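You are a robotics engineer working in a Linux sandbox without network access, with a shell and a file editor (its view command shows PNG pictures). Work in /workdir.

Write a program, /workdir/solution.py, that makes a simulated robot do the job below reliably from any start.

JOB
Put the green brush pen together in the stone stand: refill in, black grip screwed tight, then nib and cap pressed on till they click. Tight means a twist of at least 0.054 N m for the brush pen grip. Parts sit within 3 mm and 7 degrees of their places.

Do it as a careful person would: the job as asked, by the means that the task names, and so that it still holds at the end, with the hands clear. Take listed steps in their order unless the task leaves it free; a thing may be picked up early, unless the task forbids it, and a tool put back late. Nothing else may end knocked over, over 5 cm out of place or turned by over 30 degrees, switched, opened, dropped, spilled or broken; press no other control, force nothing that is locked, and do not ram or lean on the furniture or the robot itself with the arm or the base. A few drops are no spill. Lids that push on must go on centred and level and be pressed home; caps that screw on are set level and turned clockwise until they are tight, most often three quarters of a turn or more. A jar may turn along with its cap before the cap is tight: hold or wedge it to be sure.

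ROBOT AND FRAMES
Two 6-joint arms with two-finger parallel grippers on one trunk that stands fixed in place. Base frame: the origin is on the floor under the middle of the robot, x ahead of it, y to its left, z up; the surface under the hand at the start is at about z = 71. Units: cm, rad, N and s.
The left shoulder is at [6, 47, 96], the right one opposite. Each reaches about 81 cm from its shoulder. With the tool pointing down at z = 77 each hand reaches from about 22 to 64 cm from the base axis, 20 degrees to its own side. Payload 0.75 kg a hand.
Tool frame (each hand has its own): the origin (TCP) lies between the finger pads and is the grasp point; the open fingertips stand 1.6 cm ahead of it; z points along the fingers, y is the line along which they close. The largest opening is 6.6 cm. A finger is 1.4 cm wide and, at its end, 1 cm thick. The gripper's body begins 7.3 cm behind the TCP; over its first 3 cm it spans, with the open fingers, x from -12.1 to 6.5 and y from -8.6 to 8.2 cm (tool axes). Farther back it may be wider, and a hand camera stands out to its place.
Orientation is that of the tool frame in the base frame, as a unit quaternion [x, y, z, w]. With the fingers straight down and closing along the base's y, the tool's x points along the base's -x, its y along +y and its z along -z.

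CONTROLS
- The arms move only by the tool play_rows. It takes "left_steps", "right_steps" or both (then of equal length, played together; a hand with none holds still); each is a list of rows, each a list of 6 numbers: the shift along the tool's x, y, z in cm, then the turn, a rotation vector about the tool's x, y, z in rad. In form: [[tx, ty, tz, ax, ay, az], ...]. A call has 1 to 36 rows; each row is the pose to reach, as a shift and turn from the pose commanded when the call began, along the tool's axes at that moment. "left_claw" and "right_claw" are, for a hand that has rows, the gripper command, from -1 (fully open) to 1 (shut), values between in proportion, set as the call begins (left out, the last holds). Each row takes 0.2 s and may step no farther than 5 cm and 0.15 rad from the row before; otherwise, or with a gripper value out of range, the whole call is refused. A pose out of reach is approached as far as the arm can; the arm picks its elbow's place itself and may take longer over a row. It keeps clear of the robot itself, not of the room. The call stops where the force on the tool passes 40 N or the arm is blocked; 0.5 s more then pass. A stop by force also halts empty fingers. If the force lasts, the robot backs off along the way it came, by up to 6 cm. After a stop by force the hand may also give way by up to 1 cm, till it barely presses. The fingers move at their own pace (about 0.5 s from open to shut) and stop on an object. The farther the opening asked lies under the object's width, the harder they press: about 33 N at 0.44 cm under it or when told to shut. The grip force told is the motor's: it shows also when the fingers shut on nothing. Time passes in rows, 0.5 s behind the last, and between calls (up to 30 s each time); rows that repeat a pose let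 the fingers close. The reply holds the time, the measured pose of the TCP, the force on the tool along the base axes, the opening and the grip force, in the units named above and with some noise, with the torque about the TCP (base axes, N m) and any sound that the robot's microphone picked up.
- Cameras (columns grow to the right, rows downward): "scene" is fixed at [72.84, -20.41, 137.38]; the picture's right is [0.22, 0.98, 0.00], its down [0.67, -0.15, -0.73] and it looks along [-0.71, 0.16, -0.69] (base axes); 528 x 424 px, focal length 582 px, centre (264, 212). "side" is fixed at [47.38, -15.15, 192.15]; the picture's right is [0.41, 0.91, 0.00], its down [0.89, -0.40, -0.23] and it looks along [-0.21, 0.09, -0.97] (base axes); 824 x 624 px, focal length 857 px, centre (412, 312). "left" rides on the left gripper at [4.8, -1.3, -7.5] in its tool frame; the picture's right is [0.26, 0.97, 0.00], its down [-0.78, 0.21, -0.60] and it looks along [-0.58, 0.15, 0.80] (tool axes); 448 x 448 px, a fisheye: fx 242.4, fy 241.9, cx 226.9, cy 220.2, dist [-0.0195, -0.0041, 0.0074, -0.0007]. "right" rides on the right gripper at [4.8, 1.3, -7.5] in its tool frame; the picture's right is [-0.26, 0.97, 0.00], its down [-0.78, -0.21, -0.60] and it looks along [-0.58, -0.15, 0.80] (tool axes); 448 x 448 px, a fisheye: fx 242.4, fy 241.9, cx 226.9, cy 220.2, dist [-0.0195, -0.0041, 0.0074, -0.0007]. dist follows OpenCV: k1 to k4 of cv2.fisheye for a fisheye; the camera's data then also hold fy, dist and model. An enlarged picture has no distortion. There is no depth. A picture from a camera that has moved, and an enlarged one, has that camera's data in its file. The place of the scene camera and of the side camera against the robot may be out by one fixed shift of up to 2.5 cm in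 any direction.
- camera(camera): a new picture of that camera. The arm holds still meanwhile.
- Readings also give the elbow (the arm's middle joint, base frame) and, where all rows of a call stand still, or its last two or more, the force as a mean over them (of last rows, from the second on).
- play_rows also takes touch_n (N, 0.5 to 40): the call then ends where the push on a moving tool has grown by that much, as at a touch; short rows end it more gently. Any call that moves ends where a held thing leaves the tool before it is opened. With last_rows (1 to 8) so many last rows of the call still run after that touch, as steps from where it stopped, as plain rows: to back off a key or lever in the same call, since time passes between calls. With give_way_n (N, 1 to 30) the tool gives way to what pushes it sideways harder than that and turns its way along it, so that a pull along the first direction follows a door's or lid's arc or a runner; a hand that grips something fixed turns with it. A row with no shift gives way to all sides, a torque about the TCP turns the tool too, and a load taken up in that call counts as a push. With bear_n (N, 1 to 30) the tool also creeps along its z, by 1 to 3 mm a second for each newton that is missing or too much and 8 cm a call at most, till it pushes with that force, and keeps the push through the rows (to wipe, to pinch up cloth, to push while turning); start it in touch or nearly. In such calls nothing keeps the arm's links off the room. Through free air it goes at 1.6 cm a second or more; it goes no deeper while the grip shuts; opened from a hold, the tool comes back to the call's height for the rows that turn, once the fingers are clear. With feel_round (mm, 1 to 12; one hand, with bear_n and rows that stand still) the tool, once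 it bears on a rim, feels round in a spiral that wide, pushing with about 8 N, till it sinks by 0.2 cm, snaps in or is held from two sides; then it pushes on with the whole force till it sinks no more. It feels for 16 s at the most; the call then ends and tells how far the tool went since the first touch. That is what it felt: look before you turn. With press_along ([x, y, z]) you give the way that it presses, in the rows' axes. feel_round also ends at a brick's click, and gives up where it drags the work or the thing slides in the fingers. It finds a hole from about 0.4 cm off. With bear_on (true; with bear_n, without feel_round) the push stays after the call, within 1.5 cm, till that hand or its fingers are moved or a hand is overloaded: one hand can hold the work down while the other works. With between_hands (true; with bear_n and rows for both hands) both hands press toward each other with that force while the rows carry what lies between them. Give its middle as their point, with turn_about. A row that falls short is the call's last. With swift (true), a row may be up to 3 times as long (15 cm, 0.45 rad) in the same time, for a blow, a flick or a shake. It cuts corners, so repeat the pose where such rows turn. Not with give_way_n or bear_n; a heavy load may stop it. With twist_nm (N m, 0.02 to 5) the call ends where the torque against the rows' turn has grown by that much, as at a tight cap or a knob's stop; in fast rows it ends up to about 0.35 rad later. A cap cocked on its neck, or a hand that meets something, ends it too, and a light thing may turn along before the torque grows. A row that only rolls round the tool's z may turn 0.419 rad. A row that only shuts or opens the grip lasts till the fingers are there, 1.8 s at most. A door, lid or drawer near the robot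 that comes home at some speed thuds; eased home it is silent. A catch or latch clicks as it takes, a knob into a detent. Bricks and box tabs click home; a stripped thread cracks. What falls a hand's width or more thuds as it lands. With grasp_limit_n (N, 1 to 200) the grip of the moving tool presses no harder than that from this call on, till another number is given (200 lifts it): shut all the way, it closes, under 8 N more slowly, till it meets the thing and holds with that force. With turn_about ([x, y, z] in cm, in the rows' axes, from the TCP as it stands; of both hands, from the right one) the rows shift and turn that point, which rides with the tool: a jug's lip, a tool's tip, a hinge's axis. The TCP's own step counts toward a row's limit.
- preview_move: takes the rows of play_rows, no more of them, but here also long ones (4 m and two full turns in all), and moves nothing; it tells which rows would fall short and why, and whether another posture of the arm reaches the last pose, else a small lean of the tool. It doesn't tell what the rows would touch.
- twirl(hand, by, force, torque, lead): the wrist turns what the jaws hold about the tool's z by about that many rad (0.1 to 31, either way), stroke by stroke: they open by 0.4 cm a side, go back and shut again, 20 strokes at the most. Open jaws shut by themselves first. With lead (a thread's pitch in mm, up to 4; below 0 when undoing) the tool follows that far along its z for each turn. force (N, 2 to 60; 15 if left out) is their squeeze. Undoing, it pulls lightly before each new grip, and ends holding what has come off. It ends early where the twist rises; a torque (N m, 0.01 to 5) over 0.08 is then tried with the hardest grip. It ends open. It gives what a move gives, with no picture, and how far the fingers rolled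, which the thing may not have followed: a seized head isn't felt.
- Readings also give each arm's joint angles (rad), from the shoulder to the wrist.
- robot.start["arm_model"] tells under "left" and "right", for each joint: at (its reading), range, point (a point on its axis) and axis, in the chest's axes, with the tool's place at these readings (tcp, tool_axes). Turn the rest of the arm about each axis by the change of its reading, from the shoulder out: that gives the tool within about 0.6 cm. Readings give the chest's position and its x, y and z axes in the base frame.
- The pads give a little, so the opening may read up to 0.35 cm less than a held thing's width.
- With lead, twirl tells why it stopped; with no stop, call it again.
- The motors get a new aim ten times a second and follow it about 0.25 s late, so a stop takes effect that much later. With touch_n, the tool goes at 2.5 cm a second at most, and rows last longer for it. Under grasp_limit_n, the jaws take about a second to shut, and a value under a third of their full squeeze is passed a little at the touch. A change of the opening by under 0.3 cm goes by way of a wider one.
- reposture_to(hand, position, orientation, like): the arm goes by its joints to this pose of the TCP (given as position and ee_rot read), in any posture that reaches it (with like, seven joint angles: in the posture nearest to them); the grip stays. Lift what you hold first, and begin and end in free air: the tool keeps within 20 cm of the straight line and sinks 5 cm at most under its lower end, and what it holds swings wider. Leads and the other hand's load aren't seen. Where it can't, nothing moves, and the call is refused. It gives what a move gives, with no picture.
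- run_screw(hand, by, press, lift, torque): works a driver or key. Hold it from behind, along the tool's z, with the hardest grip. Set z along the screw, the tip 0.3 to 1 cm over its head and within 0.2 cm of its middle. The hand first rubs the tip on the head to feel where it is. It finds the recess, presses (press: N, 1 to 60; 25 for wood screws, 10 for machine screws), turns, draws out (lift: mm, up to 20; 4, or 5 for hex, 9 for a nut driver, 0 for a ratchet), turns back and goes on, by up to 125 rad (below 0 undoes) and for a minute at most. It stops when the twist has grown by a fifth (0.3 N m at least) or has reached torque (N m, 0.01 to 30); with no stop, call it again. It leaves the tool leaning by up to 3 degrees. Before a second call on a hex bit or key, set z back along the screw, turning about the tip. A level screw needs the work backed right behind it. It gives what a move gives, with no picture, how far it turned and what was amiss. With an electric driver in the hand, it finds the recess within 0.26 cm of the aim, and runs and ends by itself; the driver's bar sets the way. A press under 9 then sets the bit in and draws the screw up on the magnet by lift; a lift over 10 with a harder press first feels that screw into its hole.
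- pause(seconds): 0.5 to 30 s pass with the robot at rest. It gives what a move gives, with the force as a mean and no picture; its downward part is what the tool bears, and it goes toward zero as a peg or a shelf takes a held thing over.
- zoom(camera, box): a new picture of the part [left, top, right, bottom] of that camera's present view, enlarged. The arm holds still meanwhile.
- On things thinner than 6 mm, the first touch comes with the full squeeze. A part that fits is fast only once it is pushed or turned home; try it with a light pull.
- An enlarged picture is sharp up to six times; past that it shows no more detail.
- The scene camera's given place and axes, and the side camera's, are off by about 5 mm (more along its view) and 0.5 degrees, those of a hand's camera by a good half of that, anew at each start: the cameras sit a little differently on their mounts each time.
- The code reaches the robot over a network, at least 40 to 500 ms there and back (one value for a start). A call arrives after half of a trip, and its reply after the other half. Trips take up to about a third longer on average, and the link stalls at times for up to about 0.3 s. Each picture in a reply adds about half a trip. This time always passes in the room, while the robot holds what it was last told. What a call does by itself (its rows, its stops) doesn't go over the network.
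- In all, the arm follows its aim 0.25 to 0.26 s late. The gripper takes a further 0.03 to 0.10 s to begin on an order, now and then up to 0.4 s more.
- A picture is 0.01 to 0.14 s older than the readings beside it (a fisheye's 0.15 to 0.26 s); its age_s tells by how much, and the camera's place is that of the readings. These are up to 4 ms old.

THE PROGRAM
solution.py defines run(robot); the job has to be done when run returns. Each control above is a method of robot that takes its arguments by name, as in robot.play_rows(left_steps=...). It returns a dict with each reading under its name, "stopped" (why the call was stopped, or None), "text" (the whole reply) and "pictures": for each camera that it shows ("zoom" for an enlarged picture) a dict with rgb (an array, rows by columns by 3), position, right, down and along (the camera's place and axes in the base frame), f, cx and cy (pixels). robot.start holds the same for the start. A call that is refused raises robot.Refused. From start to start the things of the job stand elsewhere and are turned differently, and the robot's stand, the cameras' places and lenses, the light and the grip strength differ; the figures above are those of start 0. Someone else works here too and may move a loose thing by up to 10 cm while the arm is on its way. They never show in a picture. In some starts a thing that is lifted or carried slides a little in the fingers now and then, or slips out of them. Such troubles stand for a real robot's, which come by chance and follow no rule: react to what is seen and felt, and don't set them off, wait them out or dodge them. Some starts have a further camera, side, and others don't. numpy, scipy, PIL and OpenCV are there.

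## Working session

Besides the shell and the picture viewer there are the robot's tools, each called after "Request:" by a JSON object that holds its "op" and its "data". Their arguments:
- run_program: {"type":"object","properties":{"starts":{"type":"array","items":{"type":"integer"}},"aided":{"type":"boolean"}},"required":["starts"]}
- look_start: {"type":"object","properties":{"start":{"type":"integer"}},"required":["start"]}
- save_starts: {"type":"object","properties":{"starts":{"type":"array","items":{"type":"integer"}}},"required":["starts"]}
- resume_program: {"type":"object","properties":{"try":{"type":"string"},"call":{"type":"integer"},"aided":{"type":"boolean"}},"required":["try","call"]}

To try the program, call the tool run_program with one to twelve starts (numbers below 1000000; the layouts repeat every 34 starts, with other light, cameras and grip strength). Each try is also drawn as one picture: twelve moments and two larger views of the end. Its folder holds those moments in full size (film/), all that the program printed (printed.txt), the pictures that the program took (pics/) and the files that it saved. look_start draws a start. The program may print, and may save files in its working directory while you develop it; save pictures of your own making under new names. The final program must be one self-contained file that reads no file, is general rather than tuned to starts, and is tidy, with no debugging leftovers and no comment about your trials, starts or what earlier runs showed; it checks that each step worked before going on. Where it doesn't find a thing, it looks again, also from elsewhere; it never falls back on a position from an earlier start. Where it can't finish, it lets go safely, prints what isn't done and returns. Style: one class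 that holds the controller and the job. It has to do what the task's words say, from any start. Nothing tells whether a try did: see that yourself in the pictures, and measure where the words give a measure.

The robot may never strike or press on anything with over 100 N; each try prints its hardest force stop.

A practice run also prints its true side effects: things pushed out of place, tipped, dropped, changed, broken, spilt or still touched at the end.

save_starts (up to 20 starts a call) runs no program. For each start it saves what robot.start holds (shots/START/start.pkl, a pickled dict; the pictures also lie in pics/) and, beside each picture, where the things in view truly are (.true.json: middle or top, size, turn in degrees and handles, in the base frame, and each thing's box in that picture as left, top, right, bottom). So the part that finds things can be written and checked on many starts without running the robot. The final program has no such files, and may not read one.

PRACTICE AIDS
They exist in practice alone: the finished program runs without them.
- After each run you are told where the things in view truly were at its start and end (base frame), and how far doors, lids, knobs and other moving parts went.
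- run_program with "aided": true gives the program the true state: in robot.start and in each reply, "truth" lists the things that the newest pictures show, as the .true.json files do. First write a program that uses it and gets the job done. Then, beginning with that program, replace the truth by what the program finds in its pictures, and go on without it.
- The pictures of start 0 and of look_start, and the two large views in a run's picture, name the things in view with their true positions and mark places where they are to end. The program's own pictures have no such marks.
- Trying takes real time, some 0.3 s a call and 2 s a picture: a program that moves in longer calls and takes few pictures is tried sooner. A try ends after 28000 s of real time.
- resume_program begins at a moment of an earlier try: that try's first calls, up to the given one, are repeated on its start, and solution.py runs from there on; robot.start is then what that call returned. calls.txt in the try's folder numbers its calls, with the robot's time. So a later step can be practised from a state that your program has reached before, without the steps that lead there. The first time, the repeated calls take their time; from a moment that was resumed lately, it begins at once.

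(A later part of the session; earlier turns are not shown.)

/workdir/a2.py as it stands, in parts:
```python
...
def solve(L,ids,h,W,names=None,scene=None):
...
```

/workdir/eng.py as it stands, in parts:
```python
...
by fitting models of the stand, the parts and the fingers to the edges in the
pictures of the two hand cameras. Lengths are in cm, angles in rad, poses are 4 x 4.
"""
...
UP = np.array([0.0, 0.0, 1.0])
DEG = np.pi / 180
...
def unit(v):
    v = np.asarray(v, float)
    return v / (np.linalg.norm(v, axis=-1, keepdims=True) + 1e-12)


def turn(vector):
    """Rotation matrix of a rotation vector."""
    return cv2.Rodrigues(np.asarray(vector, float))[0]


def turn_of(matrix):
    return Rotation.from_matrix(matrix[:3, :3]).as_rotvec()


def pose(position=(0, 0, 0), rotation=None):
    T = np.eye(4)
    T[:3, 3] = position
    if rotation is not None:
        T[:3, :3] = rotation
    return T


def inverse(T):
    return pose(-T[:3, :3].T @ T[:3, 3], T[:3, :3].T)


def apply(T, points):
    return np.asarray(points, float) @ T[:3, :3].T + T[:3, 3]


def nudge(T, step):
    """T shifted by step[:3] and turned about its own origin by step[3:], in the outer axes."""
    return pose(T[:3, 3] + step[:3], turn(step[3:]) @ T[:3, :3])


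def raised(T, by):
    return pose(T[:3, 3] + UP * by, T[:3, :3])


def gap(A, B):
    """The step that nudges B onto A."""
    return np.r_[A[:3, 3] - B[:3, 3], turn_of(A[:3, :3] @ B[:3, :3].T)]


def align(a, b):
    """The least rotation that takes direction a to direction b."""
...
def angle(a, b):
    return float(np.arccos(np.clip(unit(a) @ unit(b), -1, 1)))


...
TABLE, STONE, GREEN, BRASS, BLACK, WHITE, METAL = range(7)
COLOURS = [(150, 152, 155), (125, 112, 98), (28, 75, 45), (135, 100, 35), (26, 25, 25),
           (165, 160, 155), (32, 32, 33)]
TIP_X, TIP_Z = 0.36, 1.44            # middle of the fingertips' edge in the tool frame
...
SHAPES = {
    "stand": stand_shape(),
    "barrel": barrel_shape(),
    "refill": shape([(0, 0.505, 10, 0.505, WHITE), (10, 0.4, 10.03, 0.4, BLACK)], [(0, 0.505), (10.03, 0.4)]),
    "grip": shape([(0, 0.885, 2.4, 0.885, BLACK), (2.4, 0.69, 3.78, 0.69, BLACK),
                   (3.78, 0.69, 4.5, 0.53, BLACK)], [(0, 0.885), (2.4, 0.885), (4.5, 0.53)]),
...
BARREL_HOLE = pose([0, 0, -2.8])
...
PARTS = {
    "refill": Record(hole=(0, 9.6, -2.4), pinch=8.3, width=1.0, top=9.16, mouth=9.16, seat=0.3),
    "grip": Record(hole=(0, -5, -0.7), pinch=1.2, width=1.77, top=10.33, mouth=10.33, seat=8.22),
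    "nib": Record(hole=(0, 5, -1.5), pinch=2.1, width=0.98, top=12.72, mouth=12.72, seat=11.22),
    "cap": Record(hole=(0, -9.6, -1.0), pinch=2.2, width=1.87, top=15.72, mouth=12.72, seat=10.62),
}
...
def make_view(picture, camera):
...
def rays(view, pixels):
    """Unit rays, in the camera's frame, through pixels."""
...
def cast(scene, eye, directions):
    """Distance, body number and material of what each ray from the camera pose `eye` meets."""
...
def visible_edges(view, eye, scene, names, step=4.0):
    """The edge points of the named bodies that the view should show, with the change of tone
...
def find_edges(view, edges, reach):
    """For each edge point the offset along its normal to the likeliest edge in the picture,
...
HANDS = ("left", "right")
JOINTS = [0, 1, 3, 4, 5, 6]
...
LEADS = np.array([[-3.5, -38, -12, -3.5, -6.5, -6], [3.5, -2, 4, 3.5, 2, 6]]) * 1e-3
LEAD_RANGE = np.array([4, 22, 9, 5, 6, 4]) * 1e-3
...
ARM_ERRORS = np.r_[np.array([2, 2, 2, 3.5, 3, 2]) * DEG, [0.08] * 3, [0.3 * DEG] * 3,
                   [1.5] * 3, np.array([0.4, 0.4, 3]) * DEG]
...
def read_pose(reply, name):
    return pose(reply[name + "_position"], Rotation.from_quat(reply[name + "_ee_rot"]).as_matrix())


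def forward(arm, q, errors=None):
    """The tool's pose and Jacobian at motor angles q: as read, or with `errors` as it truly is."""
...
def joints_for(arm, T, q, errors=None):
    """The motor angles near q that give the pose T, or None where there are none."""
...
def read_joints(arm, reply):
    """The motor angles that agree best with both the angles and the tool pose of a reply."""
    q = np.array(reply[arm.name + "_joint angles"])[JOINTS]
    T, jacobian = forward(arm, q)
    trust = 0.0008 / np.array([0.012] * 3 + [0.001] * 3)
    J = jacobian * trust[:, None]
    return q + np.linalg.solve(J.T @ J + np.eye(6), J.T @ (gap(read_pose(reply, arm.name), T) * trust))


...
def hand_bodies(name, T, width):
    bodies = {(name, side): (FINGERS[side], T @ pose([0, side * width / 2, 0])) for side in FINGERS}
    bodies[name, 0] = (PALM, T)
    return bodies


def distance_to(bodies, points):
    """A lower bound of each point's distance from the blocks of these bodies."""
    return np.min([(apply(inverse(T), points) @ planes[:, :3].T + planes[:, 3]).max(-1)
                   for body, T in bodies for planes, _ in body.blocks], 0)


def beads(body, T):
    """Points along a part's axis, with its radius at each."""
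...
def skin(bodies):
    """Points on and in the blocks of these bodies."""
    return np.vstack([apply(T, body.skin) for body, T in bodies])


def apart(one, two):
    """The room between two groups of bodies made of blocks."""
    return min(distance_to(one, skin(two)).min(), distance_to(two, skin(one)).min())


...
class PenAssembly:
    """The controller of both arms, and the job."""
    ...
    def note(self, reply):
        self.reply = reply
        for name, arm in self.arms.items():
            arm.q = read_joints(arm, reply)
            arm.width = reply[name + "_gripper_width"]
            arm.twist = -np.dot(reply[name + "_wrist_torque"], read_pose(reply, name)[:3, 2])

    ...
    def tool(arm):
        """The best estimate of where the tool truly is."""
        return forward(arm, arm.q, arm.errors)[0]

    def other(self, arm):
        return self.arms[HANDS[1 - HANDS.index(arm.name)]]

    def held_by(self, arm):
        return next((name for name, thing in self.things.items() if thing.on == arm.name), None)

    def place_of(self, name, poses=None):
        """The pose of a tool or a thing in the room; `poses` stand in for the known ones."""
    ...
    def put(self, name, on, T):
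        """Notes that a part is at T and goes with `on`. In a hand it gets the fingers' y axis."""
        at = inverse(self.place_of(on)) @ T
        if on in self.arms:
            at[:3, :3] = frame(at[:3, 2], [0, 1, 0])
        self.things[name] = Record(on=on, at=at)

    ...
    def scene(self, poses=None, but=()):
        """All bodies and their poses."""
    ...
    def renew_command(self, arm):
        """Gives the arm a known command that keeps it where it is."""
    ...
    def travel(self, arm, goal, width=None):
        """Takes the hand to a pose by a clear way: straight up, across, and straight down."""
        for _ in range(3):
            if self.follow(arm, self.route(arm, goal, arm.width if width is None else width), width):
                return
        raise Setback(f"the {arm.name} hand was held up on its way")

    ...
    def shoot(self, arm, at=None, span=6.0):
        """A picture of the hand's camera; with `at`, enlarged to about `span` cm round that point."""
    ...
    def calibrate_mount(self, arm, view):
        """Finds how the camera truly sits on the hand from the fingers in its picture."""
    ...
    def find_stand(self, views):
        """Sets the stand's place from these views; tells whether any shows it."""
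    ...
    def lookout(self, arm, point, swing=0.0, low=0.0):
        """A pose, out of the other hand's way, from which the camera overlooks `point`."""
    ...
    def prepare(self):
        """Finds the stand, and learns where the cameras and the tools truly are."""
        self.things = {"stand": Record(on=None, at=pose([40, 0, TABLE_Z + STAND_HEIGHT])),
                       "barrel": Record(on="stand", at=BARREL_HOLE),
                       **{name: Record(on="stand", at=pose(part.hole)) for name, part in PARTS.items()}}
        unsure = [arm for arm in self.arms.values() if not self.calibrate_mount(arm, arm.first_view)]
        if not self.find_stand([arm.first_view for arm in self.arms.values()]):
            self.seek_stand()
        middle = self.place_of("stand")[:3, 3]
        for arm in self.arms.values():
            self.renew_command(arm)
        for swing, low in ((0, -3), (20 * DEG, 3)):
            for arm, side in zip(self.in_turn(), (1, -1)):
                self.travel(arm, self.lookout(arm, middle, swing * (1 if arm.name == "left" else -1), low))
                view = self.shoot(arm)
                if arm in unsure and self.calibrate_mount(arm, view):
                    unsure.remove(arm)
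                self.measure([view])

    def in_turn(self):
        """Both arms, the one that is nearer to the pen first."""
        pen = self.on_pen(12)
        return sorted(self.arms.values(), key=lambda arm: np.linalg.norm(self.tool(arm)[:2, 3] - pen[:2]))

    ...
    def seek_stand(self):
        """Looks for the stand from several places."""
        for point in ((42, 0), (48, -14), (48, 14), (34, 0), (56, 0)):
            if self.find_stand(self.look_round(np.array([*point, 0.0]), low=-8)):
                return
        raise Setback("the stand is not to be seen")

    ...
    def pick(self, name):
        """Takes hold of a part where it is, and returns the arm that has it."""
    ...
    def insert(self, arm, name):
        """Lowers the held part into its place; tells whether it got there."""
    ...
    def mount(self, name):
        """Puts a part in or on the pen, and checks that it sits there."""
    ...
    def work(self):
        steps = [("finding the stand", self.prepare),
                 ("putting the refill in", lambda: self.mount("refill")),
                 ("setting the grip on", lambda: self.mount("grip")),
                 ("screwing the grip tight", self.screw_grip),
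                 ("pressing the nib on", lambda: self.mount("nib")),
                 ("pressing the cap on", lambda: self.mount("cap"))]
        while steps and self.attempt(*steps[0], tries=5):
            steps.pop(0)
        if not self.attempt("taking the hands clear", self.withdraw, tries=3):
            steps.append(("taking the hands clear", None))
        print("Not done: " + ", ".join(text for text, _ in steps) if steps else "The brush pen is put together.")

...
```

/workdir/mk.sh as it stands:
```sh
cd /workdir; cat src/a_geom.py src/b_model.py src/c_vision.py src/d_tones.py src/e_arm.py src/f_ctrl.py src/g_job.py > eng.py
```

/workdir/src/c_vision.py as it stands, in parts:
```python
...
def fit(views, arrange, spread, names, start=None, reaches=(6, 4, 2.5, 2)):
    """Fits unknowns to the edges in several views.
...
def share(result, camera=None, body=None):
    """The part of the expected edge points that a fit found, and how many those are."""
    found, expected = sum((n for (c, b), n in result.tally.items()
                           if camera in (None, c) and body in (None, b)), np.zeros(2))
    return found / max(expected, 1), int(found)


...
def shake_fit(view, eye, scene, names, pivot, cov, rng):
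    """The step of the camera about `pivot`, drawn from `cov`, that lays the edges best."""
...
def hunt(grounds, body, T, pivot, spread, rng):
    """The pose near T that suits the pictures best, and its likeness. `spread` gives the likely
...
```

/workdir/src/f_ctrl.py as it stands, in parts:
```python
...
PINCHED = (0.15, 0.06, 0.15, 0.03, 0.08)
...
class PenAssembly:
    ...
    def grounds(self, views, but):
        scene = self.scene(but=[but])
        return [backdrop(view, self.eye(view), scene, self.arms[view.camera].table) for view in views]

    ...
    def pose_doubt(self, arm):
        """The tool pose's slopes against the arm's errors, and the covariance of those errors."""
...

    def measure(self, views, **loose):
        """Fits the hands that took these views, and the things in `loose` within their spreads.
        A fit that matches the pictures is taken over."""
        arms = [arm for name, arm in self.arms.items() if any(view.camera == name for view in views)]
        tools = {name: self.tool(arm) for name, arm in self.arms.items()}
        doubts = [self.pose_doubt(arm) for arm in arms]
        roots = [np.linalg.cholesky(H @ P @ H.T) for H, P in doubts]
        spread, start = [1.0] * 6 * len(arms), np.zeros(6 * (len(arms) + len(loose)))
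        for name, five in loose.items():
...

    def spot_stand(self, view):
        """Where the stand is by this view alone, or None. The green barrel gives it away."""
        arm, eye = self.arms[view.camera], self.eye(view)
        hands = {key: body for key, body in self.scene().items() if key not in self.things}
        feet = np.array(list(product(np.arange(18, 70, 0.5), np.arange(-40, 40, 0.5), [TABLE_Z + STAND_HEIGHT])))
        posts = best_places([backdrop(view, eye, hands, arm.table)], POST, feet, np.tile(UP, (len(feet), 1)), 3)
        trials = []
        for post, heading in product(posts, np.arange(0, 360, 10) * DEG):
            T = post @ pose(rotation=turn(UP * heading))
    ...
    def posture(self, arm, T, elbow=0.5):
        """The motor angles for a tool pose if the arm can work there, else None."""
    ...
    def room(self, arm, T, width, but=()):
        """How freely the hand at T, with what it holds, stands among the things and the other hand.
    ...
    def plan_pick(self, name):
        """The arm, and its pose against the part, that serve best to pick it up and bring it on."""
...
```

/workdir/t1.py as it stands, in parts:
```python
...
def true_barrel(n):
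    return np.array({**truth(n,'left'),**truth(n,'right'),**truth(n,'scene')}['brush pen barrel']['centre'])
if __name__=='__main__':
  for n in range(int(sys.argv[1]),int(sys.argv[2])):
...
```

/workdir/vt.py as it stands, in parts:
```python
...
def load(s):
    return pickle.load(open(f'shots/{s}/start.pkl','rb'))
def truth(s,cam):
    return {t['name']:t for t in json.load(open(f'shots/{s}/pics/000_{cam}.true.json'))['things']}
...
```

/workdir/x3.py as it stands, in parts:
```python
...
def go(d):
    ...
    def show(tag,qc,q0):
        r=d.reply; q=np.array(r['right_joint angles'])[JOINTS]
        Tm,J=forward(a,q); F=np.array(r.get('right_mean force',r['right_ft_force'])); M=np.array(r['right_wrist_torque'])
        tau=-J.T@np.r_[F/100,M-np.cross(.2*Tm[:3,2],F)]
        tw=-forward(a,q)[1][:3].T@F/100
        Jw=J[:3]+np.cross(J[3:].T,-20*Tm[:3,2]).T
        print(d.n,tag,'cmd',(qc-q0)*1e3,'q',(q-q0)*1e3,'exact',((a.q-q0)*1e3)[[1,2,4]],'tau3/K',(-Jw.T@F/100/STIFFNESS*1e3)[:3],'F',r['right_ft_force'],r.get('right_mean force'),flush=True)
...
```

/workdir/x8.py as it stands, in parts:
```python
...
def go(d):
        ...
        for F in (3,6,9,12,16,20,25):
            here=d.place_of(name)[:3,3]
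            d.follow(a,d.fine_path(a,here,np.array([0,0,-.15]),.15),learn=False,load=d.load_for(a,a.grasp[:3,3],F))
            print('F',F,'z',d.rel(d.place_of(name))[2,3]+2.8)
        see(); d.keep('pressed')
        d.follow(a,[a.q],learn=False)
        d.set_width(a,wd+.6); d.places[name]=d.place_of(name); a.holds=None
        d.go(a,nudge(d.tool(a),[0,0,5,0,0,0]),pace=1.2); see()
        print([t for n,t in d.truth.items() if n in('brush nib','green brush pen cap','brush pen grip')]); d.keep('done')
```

```bash
cd /workdir; python - <<'E'
s=open('src/g_job.py').read()
old=s[s.index('        unsure = [arm'):s.index('    def in_turn')]
new='''        unsure = [arm for arm in self.arms.values() if not self.calibrate_mount(arm, arm.first_view)]
        for arm in self.arms.values():
            self.renew_command(arm)
        if not self.find_stand([self.shoot(arm) for arm in self.arms.values()]):
            self.seek_stand()
        middle = self.place_of("stand")[:3, 3]
        for swing, low in ((0, -3), (20 * DEG, 3)):
            for arm in self.in_turn():
                self.travel(arm, self.lookout(arm, middle, swing * (1 if arm.name == "left" else -1), low))
                view = self.shoot(arm)
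                if arm in unsure and self.calibrate_mount(arm, view):
                    unsure.remove(arm)
                self.measure([view])

'''
s=s.replace(old,new).replace("self.find_stand([self.shoot(arm) for arm in self.arms.values()]):\n            self.seek_stand()\n        middle","self.find_stand([self.shoot(arm) for arm in self.arms.values()]):\n            self.seek_stand()\n        middle")
open('src/g_job.py','w').write(s)
E
cat > devx.py <<'E'


# dev wrapper: logging, overlays, checkpoints
import pickle,os,sys,time,traceback
np.set_printoptions(precision=2,suppress=True,linewidth=190)
def overlay(view,eye,scene,names,k=1,reach=3):
    im=cv2.resize(view.rgb,None,fx=k,fy=k,interpolation=cv2.INTER_CUBIC)
    im=np.clip((im/255.)**.75*290,0,255).astype(np.uint8)
    e=visible_edges(view,eye,scene,names)
    if len(e.owner)==0: return im
    at,w=find_edges(view,e,reach)
    for p,a,ww in zip(e.pixels,at,w):
        c=(0,255,255) if ww>0.3 and abs(a)<1.2 else (255,0,0)
        cv2.circle(im,tuple(np.round(((p+0.5)*k-0.5)*16).astype(int)),10,c,-1,cv2.LINE_AA,4)
    return im
def traced(name):
    def f(s,*a,**kw):
        t=time.process_time()
        if name in('mount','screw_grip','survey','pick','withdraw','line_up','insert'): s.keep(name)
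        r=getattr(PenAssembly,name)(s,*a,**kw)
        show=lambda v: v.name if hasattr(v,'leads') else v[:3,3] if getattr(v,'shape',0)==(4,4) else tuple(map(show,v)) if isinstance(v,tuple) else round(float(v),3) if isinstance(v,float) else '..' if isinstance(v,list) else v
        print(s.n,'>>',name,*[show(v) for v in a],'->',show(r),f'cpu {time.process_time()-t:.1f} clock {s.reply["clock"]}',flush=True)
        return r
    return f
class Dbg(PenAssembly):
    for _n in 'prepare find_stand survey search pick lift let_go lay_down line_up insert seat_gap mount screw_grip withdraw plan_pick plan_strokes watch_pose inspect'.split(): locals()[_n]=traced(_n)
    def __init__(s,robot,state=None):
        s.n=0; s.log=[('start',{},robot.start)]; s.truth={t['name']:t for t in robot.start.get('truth',[])}
        os.makedirs('ov',exist_ok=True); os.makedirs('st',exist_ok=True)
        if state:
            s.__dict__.update(pickle.load(open(state,'rb'))); s.robot=robot
        else: super().__init__(robot)
    def keep(s,tag=''):
        d={k:v for k,v in s.__dict__.items() if k not in('robot','log')}
        v={h:a.first_view for h,a in s.arms.items()}
        for a in s.arms.values(): a.first_view=Record(**{**a.first_view.__dict__,'image':a.first_view.image[...,:0]})
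        pickle.dump(d,open(f'st/{s.n}{tag}.pkl','wb'))
        for h,a in s.arms.items(): a.first_view=v[h]
    def call(s,control,**kw):
        r=super().call(control,**kw); s.n+=1
        s.log.append((control,kw,r))
        for t in r.get('truth',[]): s.truth[t['name']]=t
        if 'left_position' in r:
            extra=[l for l in r['text'].split('\n') if l and not l.startswith(('left_','right_','chest','clock')) and 'joints allow' not in l]
            if extra or r['stopped']: print(s.n,'!!',control,r['stopped'],extra,flush=True)
        return r
    def rel(s,T): return inverse(s.place_of('stand'))@T
    def follow(s,arm,path,*a,**kw):
        q0=arm.q.copy(); ok=super().follow(arm,path,*a,**kw)
        g=gap(s.tool(arm),forward(arm,path[-1],arm.errors)[0])
        print(s.n,arm.name[0],'mv',len(path),'by',gap(forward(arm,path[-1])[0],forward(arm,q0)[0])[:3],'miss',g[:3],'dq',np.round((arm.q-path[-1])*1e3).astype(int),'F',s.reply[arm.name+'_ft_force'],'w',arm.width,'tw %.2f'%arm.twist,flush=True)
        return ok
    def measure(s,views,**loose):
        before={h:s.tool(x) for h,x in s.arms.items()}; t=time.process_time()
        if not os.path.exists(f'st/{s.n}.pkl'): s.keep()
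        r=super().measure(views,**loose)
        txt=' '.join(f'{c[0]}.{b[:3]}={v[0]}/{v[1]}' for (c,b),v in r.tally.items())
        print(s.n,'see','ok' if r.good else 'BAD',txt,f'{time.process_time()-t:.1f}s')
        for h in sorted({v.camera for v in views}):
            g=gap(s.tool(s.arms[h]),before[h])
            if np.abs(g[:3]).max()>.04 or np.abs(g[3:]).max()>.2*DEG: print('     ',h,'corr',g[:3],g[3:]/DEG)
        for n in loose:
            if n=='barrel': continue
            T=s.rel(s.place_of(n)); print('     ',n,T[:3,3],'tilt',T[:2,2]/DEG,end='')
            th=s.things[n]
            if th.on in s.arms: print(' tips at',apply(inverse(th.at),[TIP_X,0,TIP_Z]),'axis in tool',th.at[:2,2]/DEG,end='')
            print(flush=True)
        sc=s.scene(); names=[k for k in sc if isinstance(k,str)]
        cv2.imwrite(f'ov/{s.n:03d}.jpg',np.hstack([cv2.resize(overlay(v,s.eye(v),sc,names),(448,448)) for v in views])[...,::-1],[1,92])
        return r
    def dump(s): pickle.dump(s.log,open('log.pkl','wb'))
    def all(s):
        try: s.work()
        except Exception: traceback.print_exc(file=sys.stdout)
        s.dump()
E
cat > xd.py <<'E'
def run(robot):
    Dbg(robot).all()
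E
cat > fake.py <<'E'
# crude stand-in for the robot: kinematics + dead band + ray-cast pictures
import sys,copy,os
sys.path.insert(0,'/workdir')
exec(open('/workdir/eng.py').read()+open('/workdir/devx.py').read())
import json
class Fake:
    class Refused(Exception): pass
    def __init__(s,n,events={}):
        st=pickle.load(open(f'/workdir/shots/{n}/start.pkl','rb')); s.rng=np.random.default_rng(n); s.events=dict(events)
        tr={t['name']:t for c in ('left','right','scene') for t in json.load(open(f'/workdir/shots/{n}/pics/000_{c}.true.json'))['things']}
        s.w=PenAssembly(Record(start=st)); w=s.w; b=tr['brush pen barrel']['centre']; s.st=st; s.clock=0; s.heard=''; s.calls=0; s.pics=0
        w.things={"stand":Record(on=None,at=pose([b[0],b[1],75.6])),"barrel":Record(on="stand",at=BARREL_HOLE),**{k:Record(on="stand",at=pose(p.hole)) for k,p in PARTS.items()}}
        g=tr['brush pen grip']; c=np.array(g['centre'])-[b[0],b[1],75.6]
        if g['tilt']>45: ax=unit([np.cos(.05),np.sin(.05),-.02]); w.things['grip'].at=pose(np.r_[c[:2],.9]-ax*2.25,align(UP,ax))
        elif abs(c[0])>1: w.things['grip'].at=pose(c-UP*2.25,turn([.03,.04,0]))
        for a in w.arms.values():
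            a.errors=s.rng.normal(size=18)*ARM_ERRORS*np.r_[[.7]*6,[.5]*6,[.4]*3,.3,.3,.1]; a.given=a.mount.copy(); a.mount=nudge(a.mount,s.rng.normal(size=6)*[.2,.15,.3,.003,.003,.003])
            a.leads=LEADS+s.rng.normal(size=(2,6))*LEAD_RANGE*.25; a.qc=a.q+a.leads.mean(0); a.command=forward(a,a.qc)[0]; a.twist=0
        s.start={**st,**s.read(),'pictures':{h:s.picture(h) for h in HANDS}}
    def read(s):
        r={'stopped':None,'text':s.heard,'clock':round(s.clock,1),'pictures':{}}; s.heard=''; s.calls+=1
        for h,a in s.w.arms.items():
            T=forward(a,a.q)[0]; q=np.zeros(7); q[JOINTS]=a.q
            r.update({h+'_position':T[:3,3].round(2),h+'_ee_rot':Rotation.from_matrix(T[:3,:3]).as_quat().round(3),h+'_joint angles':(q/.00153).round()*.00153,h+'_gripper_width':round(a.width,2),h+'_wrist_torque':-a.twist*T[:3,2],h+'_ft_force':[]})
        return r
    def picture(s,h,box=None):
        a=s.w.arms[h]; p=dict(s.st['pictures'][h]); G=forward(a,a.q)[0]@a.given; s.pics+=1
        p.update(position=G[:3,3],right=G[:3,0],down=G[:3,1],along=G[:3,2])
        if box is not None:
            r=rays(a.first_view,np.array(box).reshape(2,2)); r=r[:,:2]/r[:,2:]; f=448/max(r[1]-r[0]); m=r.mean(0)
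            p={k:v for k,v in p.items() if k not in('fy','dist','model')}; p.update(f=f,cx=224-f*m[0],cy=224-f*m[1])
        v=make_view(p,h); g=np.stack(np.meshgrid(np.arange(448.),np.arange(448.)),-1).reshape(-1,2)
        eye=s.w.tool(a)@a.mount; d=rays(v,g); sc=s.w.scene()
        dep,body,mat=cast(sc,eye,d); im=np.array(COLOURS,float)[mat]
        P=apply(inverse(s.w.place_of('stand'))@eye,d*np.where(np.isfinite(dep),dep,0)[:,None]); st=mat==STONE
        im[st&(P[:,2]<-.01)]*=.7; im[st&(np.hypot(P[:,0]+5,np.maximum(np.abs(P[:,1])-8.85,0))<1.03)&(P[:,2]>-.01)]*=.75
        p['rgb']=np.clip(cv2.GaussianBlur(im.reshape(448,448,3),(0,0),.8)+s.rng.normal(size=(448,448,3))*2,0,255).astype(np.uint8)
        return p
    def camera(s,camera): return {'stopped':None,'text':'','pictures':{camera:s.picture(camera)}}
    def zoom(s,camera,box): return {'stopped':None,'text':'','pictures':{'zoom':s.picture(camera,box)}}
    def reposture_to(s,hand,position,orientation,like):
        a=s.w.arms[hand]; a.command=pose(position,Rotation.from_quat(orientation).as_matrix()); s.step(a,a.command); s.clock+=1; return s.read()
    def pen(s,n): return inverse(s.w.place_of('barrel'))@s.w.place_of(n)
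    def step(s,a,T):
        w=s.w; q=joints_for(a,T,a.qc)
        if q is None: print('FAKE out of reach'); return
        a.qc=q; old=a.q.copy(); before=w.tool(a); a.q=np.clip(a.q,q-a.leads[1],q-a.leads[0]); s.clock+=.2; n=w.held_by(a); a.twist=0
        if getattr(a,'screwing',0):
            g=w.things['grip']; by=-gap(w.tool(a),before)[5]; z=g.at[2,3]-by*.15/2/np.pi
            if z<8.22: z=8.22; a.twist=.12
            g.at=pose(UP*z)
        elif n:
            P=s.pen(n); p=PARTS[n]; off=np.linalg.norm(P[:2,3]); floor=p.seat+(.45 if n=='grip' else 0) if off<.25 or getattr(a,'inn',0) else p.mouth
            if off<1.2 and P[2,3]<p.mouth and not getattr(a,'inn',0): print('FAKE enters %s off %.3f tilt %.1f'%(n,off,angle(P[:3,2],UP)/DEG)); a.inn=off<.25
            if off<1.2 and P[2,3]<floor:
                k=np.clip((s.penz(a,n,old)-floor)/(s.penz(a,n,old)-P[2,3]+1e-9),0,1); a.q=old+(a.q-old)*k
                if a.inn and n in('nib','cap') and not getattr(a,'snapped',0)==n: s.heard='heard: snap'; a.snapped=n
        touch=[k for k in w.things if k in PARTS or k=='barrel']
        for k in touch:
            if k!=n:
                pts,r=beads(SHAPES[k],w.place_of(k)); d=np.min(distance_to(list(hand_bodies('',w.tool(a),a.width).values()),pts)-r)
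                if d<-.02 and not getattr(a,'screwing',0): print('FAKE TOUCH',a.name,k,round(d,2))
        o=w.other(a); d=apart(list(hand_bodies('',w.tool(a),a.width).values()),list(hand_bodies('',w.tool(o),o.width).values()))
        if d<1: print('FAKE HANDS',round(d,2))
        sk=skin(hand_bodies('',w.tool(a),a.width).values()); d=min(distance_to([(SHAPES['stand'],w.place_of('stand'))],sk).min(),sk[:,2].min()-71)
        if d<0: print('FAKE STAND/TABLE',round(d,2))
    def penz(s,a,n,q):
        return (inverse(s.w.place_of('barrel'))@forward(a,q,a.errors)[0]@s.w.things[n].at)[2,3]
    def fingers(s,a,c):
        w=s.w; want=(1-c)/2*6.6; n=w.held_by(a)
        if want>a.width+.2:
            a.screwing=0
            if n:
                P=s.pen(n); a.inn=0
                if np.linalg.norm(P[:2,3])<.6 and P[2,3]<PARTS[n].mouth: w.things[n]=Record(on='barrel',at=pose(UP*(PARTS[n].seat if n=='refill' else P[2,3])))
                else:
                    T=w.place_of(n); print('FAKE laid',n,T[:3,3],T[:3,2]); ax=unit(T[:3,2]*[1,1,0]+1e-6)
                    w.put(n,'stand',pose([*(T[:2,3]+s.rng.normal(size=2)*.3),71+PARTS[n].width/2],align(UP,ax)))
            a.width=want
        elif not n and not getattr(a,'screwing',0):
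            a.width=want
            for k in PARTS:
                if want>PARTS[k].width or w.things[k].on in w.arms or k=='refill' and w.things['grip'].on=='barrel': continue
                L=inverse(w.place_of(k))@w.tool(a); t=apply(L,[TIP_X,0,TIP_Z])
                if np.hypot(*t[:2])<.8 and 0<t[2]<SHAPES[k].cones[-1][2]:
                    print('FAKE pinch',k,t); a.width=PARTS[k].width-.1
                    if w.things[k].on=='barrel' and k=='grip': a.screwing=1; break
                    w.put(k,a.name,w.place_of(k)); at=w.things[k].at; at[1,3]-=apply(at,UP*t[2])[1]
                    w.things[k].at=at@pose(UP*t[2],turn([0,s.rng.normal()*.04,0]))@pose(-UP*t[2]); break
    def play_rows(s,**kw):
        for h,a in s.w.arms.items():
            if h+'_steps' in kw:
                rows=np.array(kw[h+'_steps']); assert 1<=len(rows)<=36
                last=np.eye(4)
                for r in rows:
                    T=pose(r[:3],turn(r[3:])); d=inverse(last)@T; last=T; ro=turn_of(d)
                    if np.linalg.norm(d[:3,3])>5 or np.linalg.norm(ro)>.15: raise s.Refused('row too long')
                if h+'_claw' in kw: s.fingers(a,kw[h+'_claw'])
                for r in rows: s.step(a,a.command@pose(r[:3],turn(r[3:])))
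                a.command=a.command@last
        s.clock+=1
        for k in list(s.events):
            if s.events[k](s): del s.events[k]
        return s.read()
if __name__=='__main__':
    n=int(sys.argv[1]); os.makedirs(f'/tmp/fk/{n}',exist_ok=True); os.chdir(f'/tmp/fk/{n}'); os.system('rm -rf ov st')
    f=Fake(n); t=time.time(); Dbg(f).all()
    print('END',{k:(v.on,v.at[:3,3]) for k,v in f.w.things.items() if k in PARTS},'calls',f.calls,'pics',f.pics,'clock',round(f.clock),'real',round(time.time()-t))
E
sh mk.sh; export OMP_NUM_THREADS=1 OPENBLAS_NUM_THREADS=1; mkdir -p /tmp/fk; (timeout 500 python fake.py 11 > /tmp/fk/11.txt 2>&1 & timeout 500 python fake.py 22 > /tmp/fk/22.txt 2>&1; wait); cut -c1-170 /tmp/fk/11.txt | grep -v ' mv \|see ok\|corr' | head -70; tail -n 20 /tmp/fk/22.txt | cut -c1-170
```

```text
4 >> find_stand .. -> True cpu 13.0 clock 2.4
12 >> prepare -> None cpu 32.4 clock 17.4
16 >> survey refill -> None cpu 7.5 clock 24.6
16 >> plan_pick refill -> ('left', array([-0.41,  0.04,  9.73])) cpu 6.0 clock 24.6
      refill [-0.06  9.6  -2.41] tilt [0.27 0.1 ]
      refill [ 0.25  9.62 -2.25] tilt [-2.31 -0.05]
18 >> inspect refill .. (0.2, 0.2, 0.1, 0.05, 0.05) -> True cpu 1.3 clock 29.4
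      refill [ 0.2   9.61 -2.27] tilt [-2.19 -0.02]
      refill [ 0.45  9.62 -2.16] tilt [-4.51 -0.12]
21 >> inspect refill .. (0.2, 0.2, 0.1, 0.05, 0.05) -> True cpu 0.6 clock 34.4
FAKE pinch refill [-0.14  0.02  8.43]
23 >> pick refill -> left cpu 12.6 clock 38.4
28 >> lift left refill -> None cpu 0.5 clock 52.6
28 >> watch_pose right [38.61 -2.01 81.96] .. -> [ 32.24 -18.85  81.96] cpu 1.1 clock 52.6
      refill [-0.36  0.41  8.2 ] tilt [ 2.87 -3.61] tips at [-0.1   0.01  8.45] axis in tool [-32.52   0.6 ]
      refill [-0.36  0.4   8.2 ] tilt [ 2.92 -3.69] tips at [-0.13  0.    8.47] axis in tool [-32.6    0.63]
33 >> inspect refill .. (0.25, 0.05, 0.6, 0.025, 0.2) -> True cpu 1.1 clock 62.0
      refill [ 0.   -0.01  6.87] tilt [ 0.32 -0.37] tips at [-0.14 -0.    8.48] axis in tool [-32.62   0.63]
      refill [ 0.   -0.02  6.87] tilt [ 0.37 -0.33] tips at [-0.15 -0.01  8.48] axis in tool [-32.62   0.7 ]
37 >> inspect refill .. (0.25, 0.05, 0.6, 0.025, 0.2) -> True cpu 1.4 clock 67.4
37 >> line_up left refill 9.66 -> None cpu 9.3 clock 67.4
FAKE enters refill off 0.004 tilt 1.0
42 >> insert left refill -> True cpu 0.8 clock 83.6
44 >> let_go left refill barrel -> None cpu 0.2 clock 87.8
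      refill [ 0.01  0.01 -1.9 ] tilt [-0.05 -0.03]
      refill [ 0.16 -0.07 -2.49] tilt [-0.98  0.49]
46 >> inspect refill .. (0.04, 0.04, 0.5, 0.03, 0.03) -> False cpu 1.3 clock 87.8
Setback in putting the refill in: the refill is not seen on the pen
50 >> survey refill -> None cpu 6.1 clock 95.6
Setback in putting the refill in: no hand can take the refill where it is
52 >> survey refill -> None cpu 4.5 clock 95.6
Setback in putting the refill in: no hand can take the refill where it is
54 >> survey refill -> None cpu 4.5 clock 95.6
Setback in putting the refill in: no hand can take the refill where it is
56 >> survey refill -> None cpu 3.9 clock 95.6
Setback in putting the refill in: no hand can take the refill where it is
58 >> withdraw -> None cpu 1.5 clock 100.0
Not done: putting the refill in, setting the grip on, screwing the grip tight, pressing the nib on, pressing the cap on
END {'refill': ('barrel', array([0. , 0. , 0.3])), 'grip': ('stand', array([ 0. , -5. , -0.7])), 'nib': ('stand', array([ 0. ,  5. , -1.5])), 'cap': ('stand', array([ 0. 
20 see ok l.sta=112/118 l.bar=60/61 l.ref=40/42 l.gri=26/27 l.nib=31/32 l.cap=22/22 0.1s
20 see ok r.sta=113/118 r.bar=42/43 r.ref=33/34 r.gri=28/28 r.nib=26/28 r.cap=29/30 0.2s
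20 >> survey refill -> None cpu 4.6 clock 25.8
20 >> plan_pick refill -> ('right', array([-0.1 , -0.4 ,  9.73])) cpu 5.9 clock 25.8
Setback in putting the refill in: the right hand has no clear way
22 see ok l.sta=111/118 l.bar=61/61 l.ref=40/42 l.gri=26/27 l.nib=31/32 l.cap=22/22 0.2s
22 see ok r.sta=114/118 r.bar=41/43 r.ref=33/34 r.gri=28/28 r.nib=26/28 r.cap=30/30 0.1s
22 >> survey refill -> None cpu 4.5 clock 25.8
22 >> plan_pick refill -> ('right', array([-0.1 , -0.4 ,  9.73])) cpu 5.4 clock 25.8
Setback in putting the refill in: the right hand has no clear way
24 see ok l.sta=111/118 l.bar=61/61 l.ref=40/42 l.gri=26/27 l.nib=31/32 l.cap=22/22 0.1s
24 see ok r.sta=112/118 r.bar=41/43 r.ref=33/34 r.gri=28/28 r.nib=26/28 r.cap=30/30 0.1s
24 >> survey refill -> None cpu 4.6 clock 25.8
24 >> plan_pick refill -> ('right', array([-0.1 , -0.4 ,  9.73])) cpu 5.2 clock 25.8
Setback in putting the refill in: the right hand has no clear way
25 l mv 1 by [ 0.01  0.07 -0.09] miss [ 0.01 -0.02  0.05] dq [ 1  0 -2 -2  1  1] F [] w 6.6 tw -0.00
26 r mv 1 by [ 0.   -0.06  0.03] miss [-0.02  0.01 -0.01] dq [ 1  0  0 -1  0  1] F [] w 6.6 tw -0.00
26 >> withdraw -> None cpu 1.5 clock 30.2
Not done: putting the refill in, setting the grip on, screwing the grip tight, pressing the nib on, pressing the cap on
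END {'refill': ('stand', array([ 0. ,  9.6, -2.4])), 'grip': ('stand', array([ 0. , -5. , -0.7])), 'nib': ('stand', array([ 0. ,  5. , -1.5])), 'cap': ('stand', array([ 0
```

```bash
cd /workdir; grep -n "^4[4-6] " /tmp/fk/11.txt | cut -c1-200; python - <<'E'
import cv2,numpy as np,glob
fs=sorted(glob.glob('/tmp/fk/11/ov/*.jpg')); print(fs)
ims=[cv2.imread(f'/tmp/fk/11/ov/{k:03d}.jpg') for k in (37,46)]
cv2.imwrite('v/t.png',np.vstack(ims))
E
ls runs/007*/ runs/007*/pics | head -60
```

```text
70:44 l mv 3 by [-0.11  0.12  3.03] miss [-0.01  0.   -0.01] dq [0 0 0 0 0 0] F [] w 2.5 tw -0.00
71:44 >> let_go left refill barrel -> None cpu 0.2 clock 87.8
72:46 see ok l.sta=100/101 l.bar=123/124 l.ref=21/43 l.gri=71/71 l.cap=73/73 r.sta=60/61 r.bar=148/149 r.ref=26/55 r.gri=42/42 r.nib=63/63 0.4s
74:46 see ok l.sta=100/101 l.bar=123/124 l.ref=36/36 l.gri=71/71 l.cap=73/73 r.sta=60/61 r.bar=147/149 r.ref=41/42 r.gri=42/42 r.nib=63/63 0.4s
76:46 >> inspect refill .. (0.04, 0.04, 0.5, 0.03, 0.03) -> False cpu 1.3 clock 87.8
['/tmp/fk/11/ov/006.jpg', '/tmp/fk/11/ov/008.jpg', '/tmp/fk/11/ov/010.jpg', '/tmp/fk/11/ov/012.jpg', '/tmp/fk/11/ov/016.jpg', '/tmp/fk/11/ov/018.jpg', '/tmp/fk/11/ov/021.jpg', '/tmp/fk/11/ov/030.jpg', '/tmp/fk/11/ov/033.jpg', '/tmp/fk/11/ov/037.jpg', '/tmp/fk/11/ov/046.jpg', '/tmp/fk/11/ov/050.jpg', '/tmp/fk/11/ov/052.jpg', '/tmp/fk/11/ov/054.jpg', '/tmp/fk/11/ov/056.jpg']
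runs/007_start11/:
calls.txt
film
film.png
log.pkl
ov
pics
printed.txt
solution.py
st

runs/007_start11/pics:
000_left.json
000_left.png
000_right.json
000_right.png
000_scene.json
000_scene.png
000_side.json
000_side.png
002_left.json
002_left.png
005_left.json
005_left.png
008_right.json
008_right.png
010_right.json
010_right.png
013_left.json
013_left.png
018_left.json
018_left.png
019_zoom.json
019_zoom.png
023_left.json
023_left.png
024_zoom.json
024_zoom.png
028_left.json
028_left.png
031_right.json
031_right.png
033_zoom.json
033_zoom.png
034_zoom.json
034_zoom.png
044_zoom.json
044_zoom.png
045_zoom.json
045_zoom.png
054_zoom.json
054_zoom.png
055_zoom.json
055_zoom.png
066_zoom.json
066_zoom.png
067_zoom.json
067_zoom.png
070_zoom.json
070_zoom.png
```

View /workdir/v/t.png

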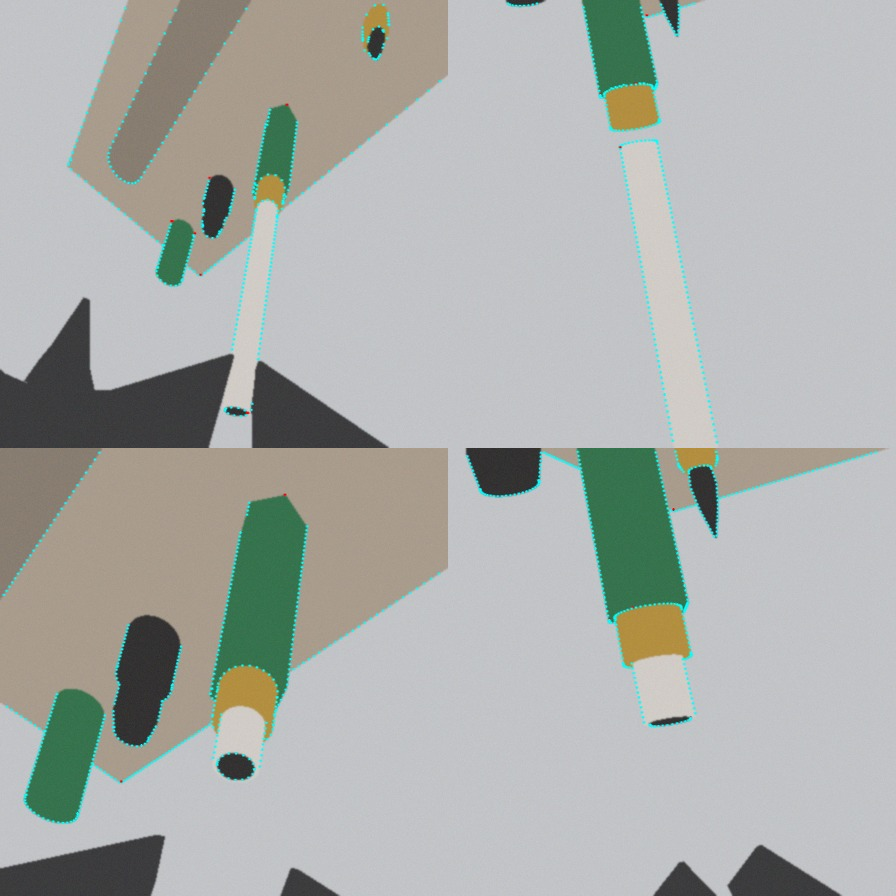

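```bash
cd /workdir; python - <<'E'
s=open('src/f_ctrl.py').read()
a=s.index('    def measure(self, views, **loose):'); b=s.index('    def spot_stand')
new='''    def measure(self, views, guesses=({},), **loose):
        """Fits the hands that took these views, and the things in `loose` within their spreads,
        beginning from each of the guesses {thing: pose}. A fit that matches is taken over."""
        arms = [arm for name, arm in self.arms.items() if any(view.camera == name for view in views)]
        tools = {name: self.tool(arm) for name, arm in self.arms.items()}
        doubts = [self.pose_doubt(arm) for arm in arms]
        roots = [np.linalg.cholesky(H @ P @ H.T) for H, P in doubts]
        spread = [1.0] * 6 * len(arms)
        for name, five in loose.items():
            spread += [*five, 0.05 if name == "barrel" else 1e-4]
        pivots = {name: pose(UP * (PARTS[name].pinch if name in PARTS else 0)) for name in loose}
        priors = {name: (self.things[name].at if name in PARTS else BARREL_HOLE) @ pivots[name] for name in loose}

        def poses(x):
            steps = iter(x.reshape(-1, 6))
            moved = {arm.name: nudge(tools[arm.name], root @ next(steps)) for arm, root in zip(arms, roots)}
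            for name in loose:
                moved[name] = priors[name] @ nudge(np.eye(4), next(steps)) @ inverse(pivots[name])
            return {**tools, **moved}

        def arrange(x):
            moved = poses(x)
            return {arm.name: moved[arm.name] @ arm.mount for arm in arms}, self.scene(moved)

        def start_of(name, guess):
            at = guess.get(name, self.things[name].at)
            return gap(inverse(priors[name]) @ at @ pivots[name], np.eye(4)) * [1, 1, 1, 1, 1, name == "barrel"]

        starts = []
        for arm, root in zip(arms, roots):
            step = np.zeros(6)
            if np.linalg.norm(root[:3]) + 20 * np.linalg.norm(root[3:]) > 0.6:
                view = min((view for view in views if view.camera == arm.name), key=lambda view: view.focal[0])
                step = shake_fit(view, self.eye(view), self.scene(), list(self.things),
                                 tools[arm.name][:3, 3], root @ root.T, self.rng)
            starts.append(np.linalg.solve(root, step))
        result = max((fit(views, arrange, spread, list(self.things),
                          np.concatenate(starts + [start_of(name, guess) for name in loose]))
                      for guess in guesses), key=lambda trial: share(trial)[0])
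        result.good = all(share(result, arm.name)[0] > 0.45 and share(result, arm.name)[1] > 30 for arm in arms)
        if result.good:
            moved = poses(result.x)
            for k, (arm, root, (H, P)) in enumerate(zip(arms, roots, doubts)):
                mine = slice(6 * k, 6 * k + 6)
                gain = P @ H.T @ np.linalg.inv(root.T)
                arm.errors = arm.errors + gain @ result.x[mine]
                arm.errors[12:] += gap(moved[arm.name], self.tool(arm))
                arm.cov = P - gain @ (np.eye(6) - result.cov[mine, mine]) @ gain.T
                arm.seen_at = forward(arm, arm.q)[0]
            for name in loose:
                self.things[name].at = moved[name]
        return result

    def inspect(self, name, views, spread, **loose):
        """Finds a part near its supposed place in these views; tells whether it is there."""
        thing = self.things[name]
        before = thing.at
        if self.measure(views, **{name: np.minimum(spread, PINCHED)}, **loose).good:
            fitted, thing.at = thing.at, before
            supposed = self.place_of(name)
            T, _ = hunt(self.grounds(views, name), SHAPES[name], supposed, PARTS[name].pinch, spread, self.rng)
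            guesses = [{name: fitted}, {name: before @ inverse(supposed) @ T}]
            result = self.measure(views, guesses, **{name: spread}, **loose)
            part, count = share(result, body=name)
            if result.good and part > 0.5 and count > 10:
                return True
        thing.at = before
        return False

'''
s=s[:a]+new+s[b:]
open('src/f_ctrl.py','w').write(s)
s=open('devx.py').read()
s=s.replace("def measure(s,views,**loose):","def measure(s,views,*a,**loose):").replace("r=super().measure(views,**loose)","r=super().measure(views,*a,**loose)")
open('devx.py','w').write(s)
E
sh mk.sh
cat > t2.py <<'E'
from fake import *
import glob
def state(p):
    d=Dbg.__new__(Dbg); d.__dict__.update(pickle.load(open(p,'rb'))); return d
if __name__=='__main__':
    d=state(glob.glob('/tmp/fk/22/st/*pick.pkl')[0])
    arm,hold=PenAssembly.plan_pick(d,'refill'); goal=raised(d.place_of('refill')@hold,3)
    print(arm.name,goal,[d.tool(a)[:3,3] for a in d.arms.values()])
    for h in (0,2.5,5,8,12,16):
        q=d.posture(arm,raised(goal,h),.35); print(h,q,d.room(arm,raised(goal,h),2.4), d.room(arm,raised(d.tool(arm),h),2.4))
E
python t2.py
```

```text
right [[-0.19 -0.98  0.11 46.24]
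 [-0.84  0.22  0.49 -4.47]
 [-0.5   0.   -0.87 85.93]
 [ 0.    0.    0.    1.  ]] [array([36.35,  1.08, 93.69]), array([ 32.82, -25.25,  93.56])]
0 [ 0.73  0.75  1.27  0.4   0.75 -0.87] 0.6208330248975148 6.210804727681751
2.5 [ 0.73  0.72  1.24  0.38  0.81 -0.84] -0.3187632066260555 6.089408459382961
5 [ 0.73  0.68  1.21  0.36  0.87 -0.8 ] -0.7864021813908679 6.090090050976473
8 [ 0.73  0.65  1.16  0.33  0.94 -0.77] -1.2058069550143955 7.1561925528439065
12 [ 0.73  0.63  1.07  0.31  1.05 -0.72] -2.9542922945257004 8.222567691348742
16 [ 0.73  0.62  0.95  0.29  1.17 -0.68] -2.5824004550318698 10.966139643079782
```

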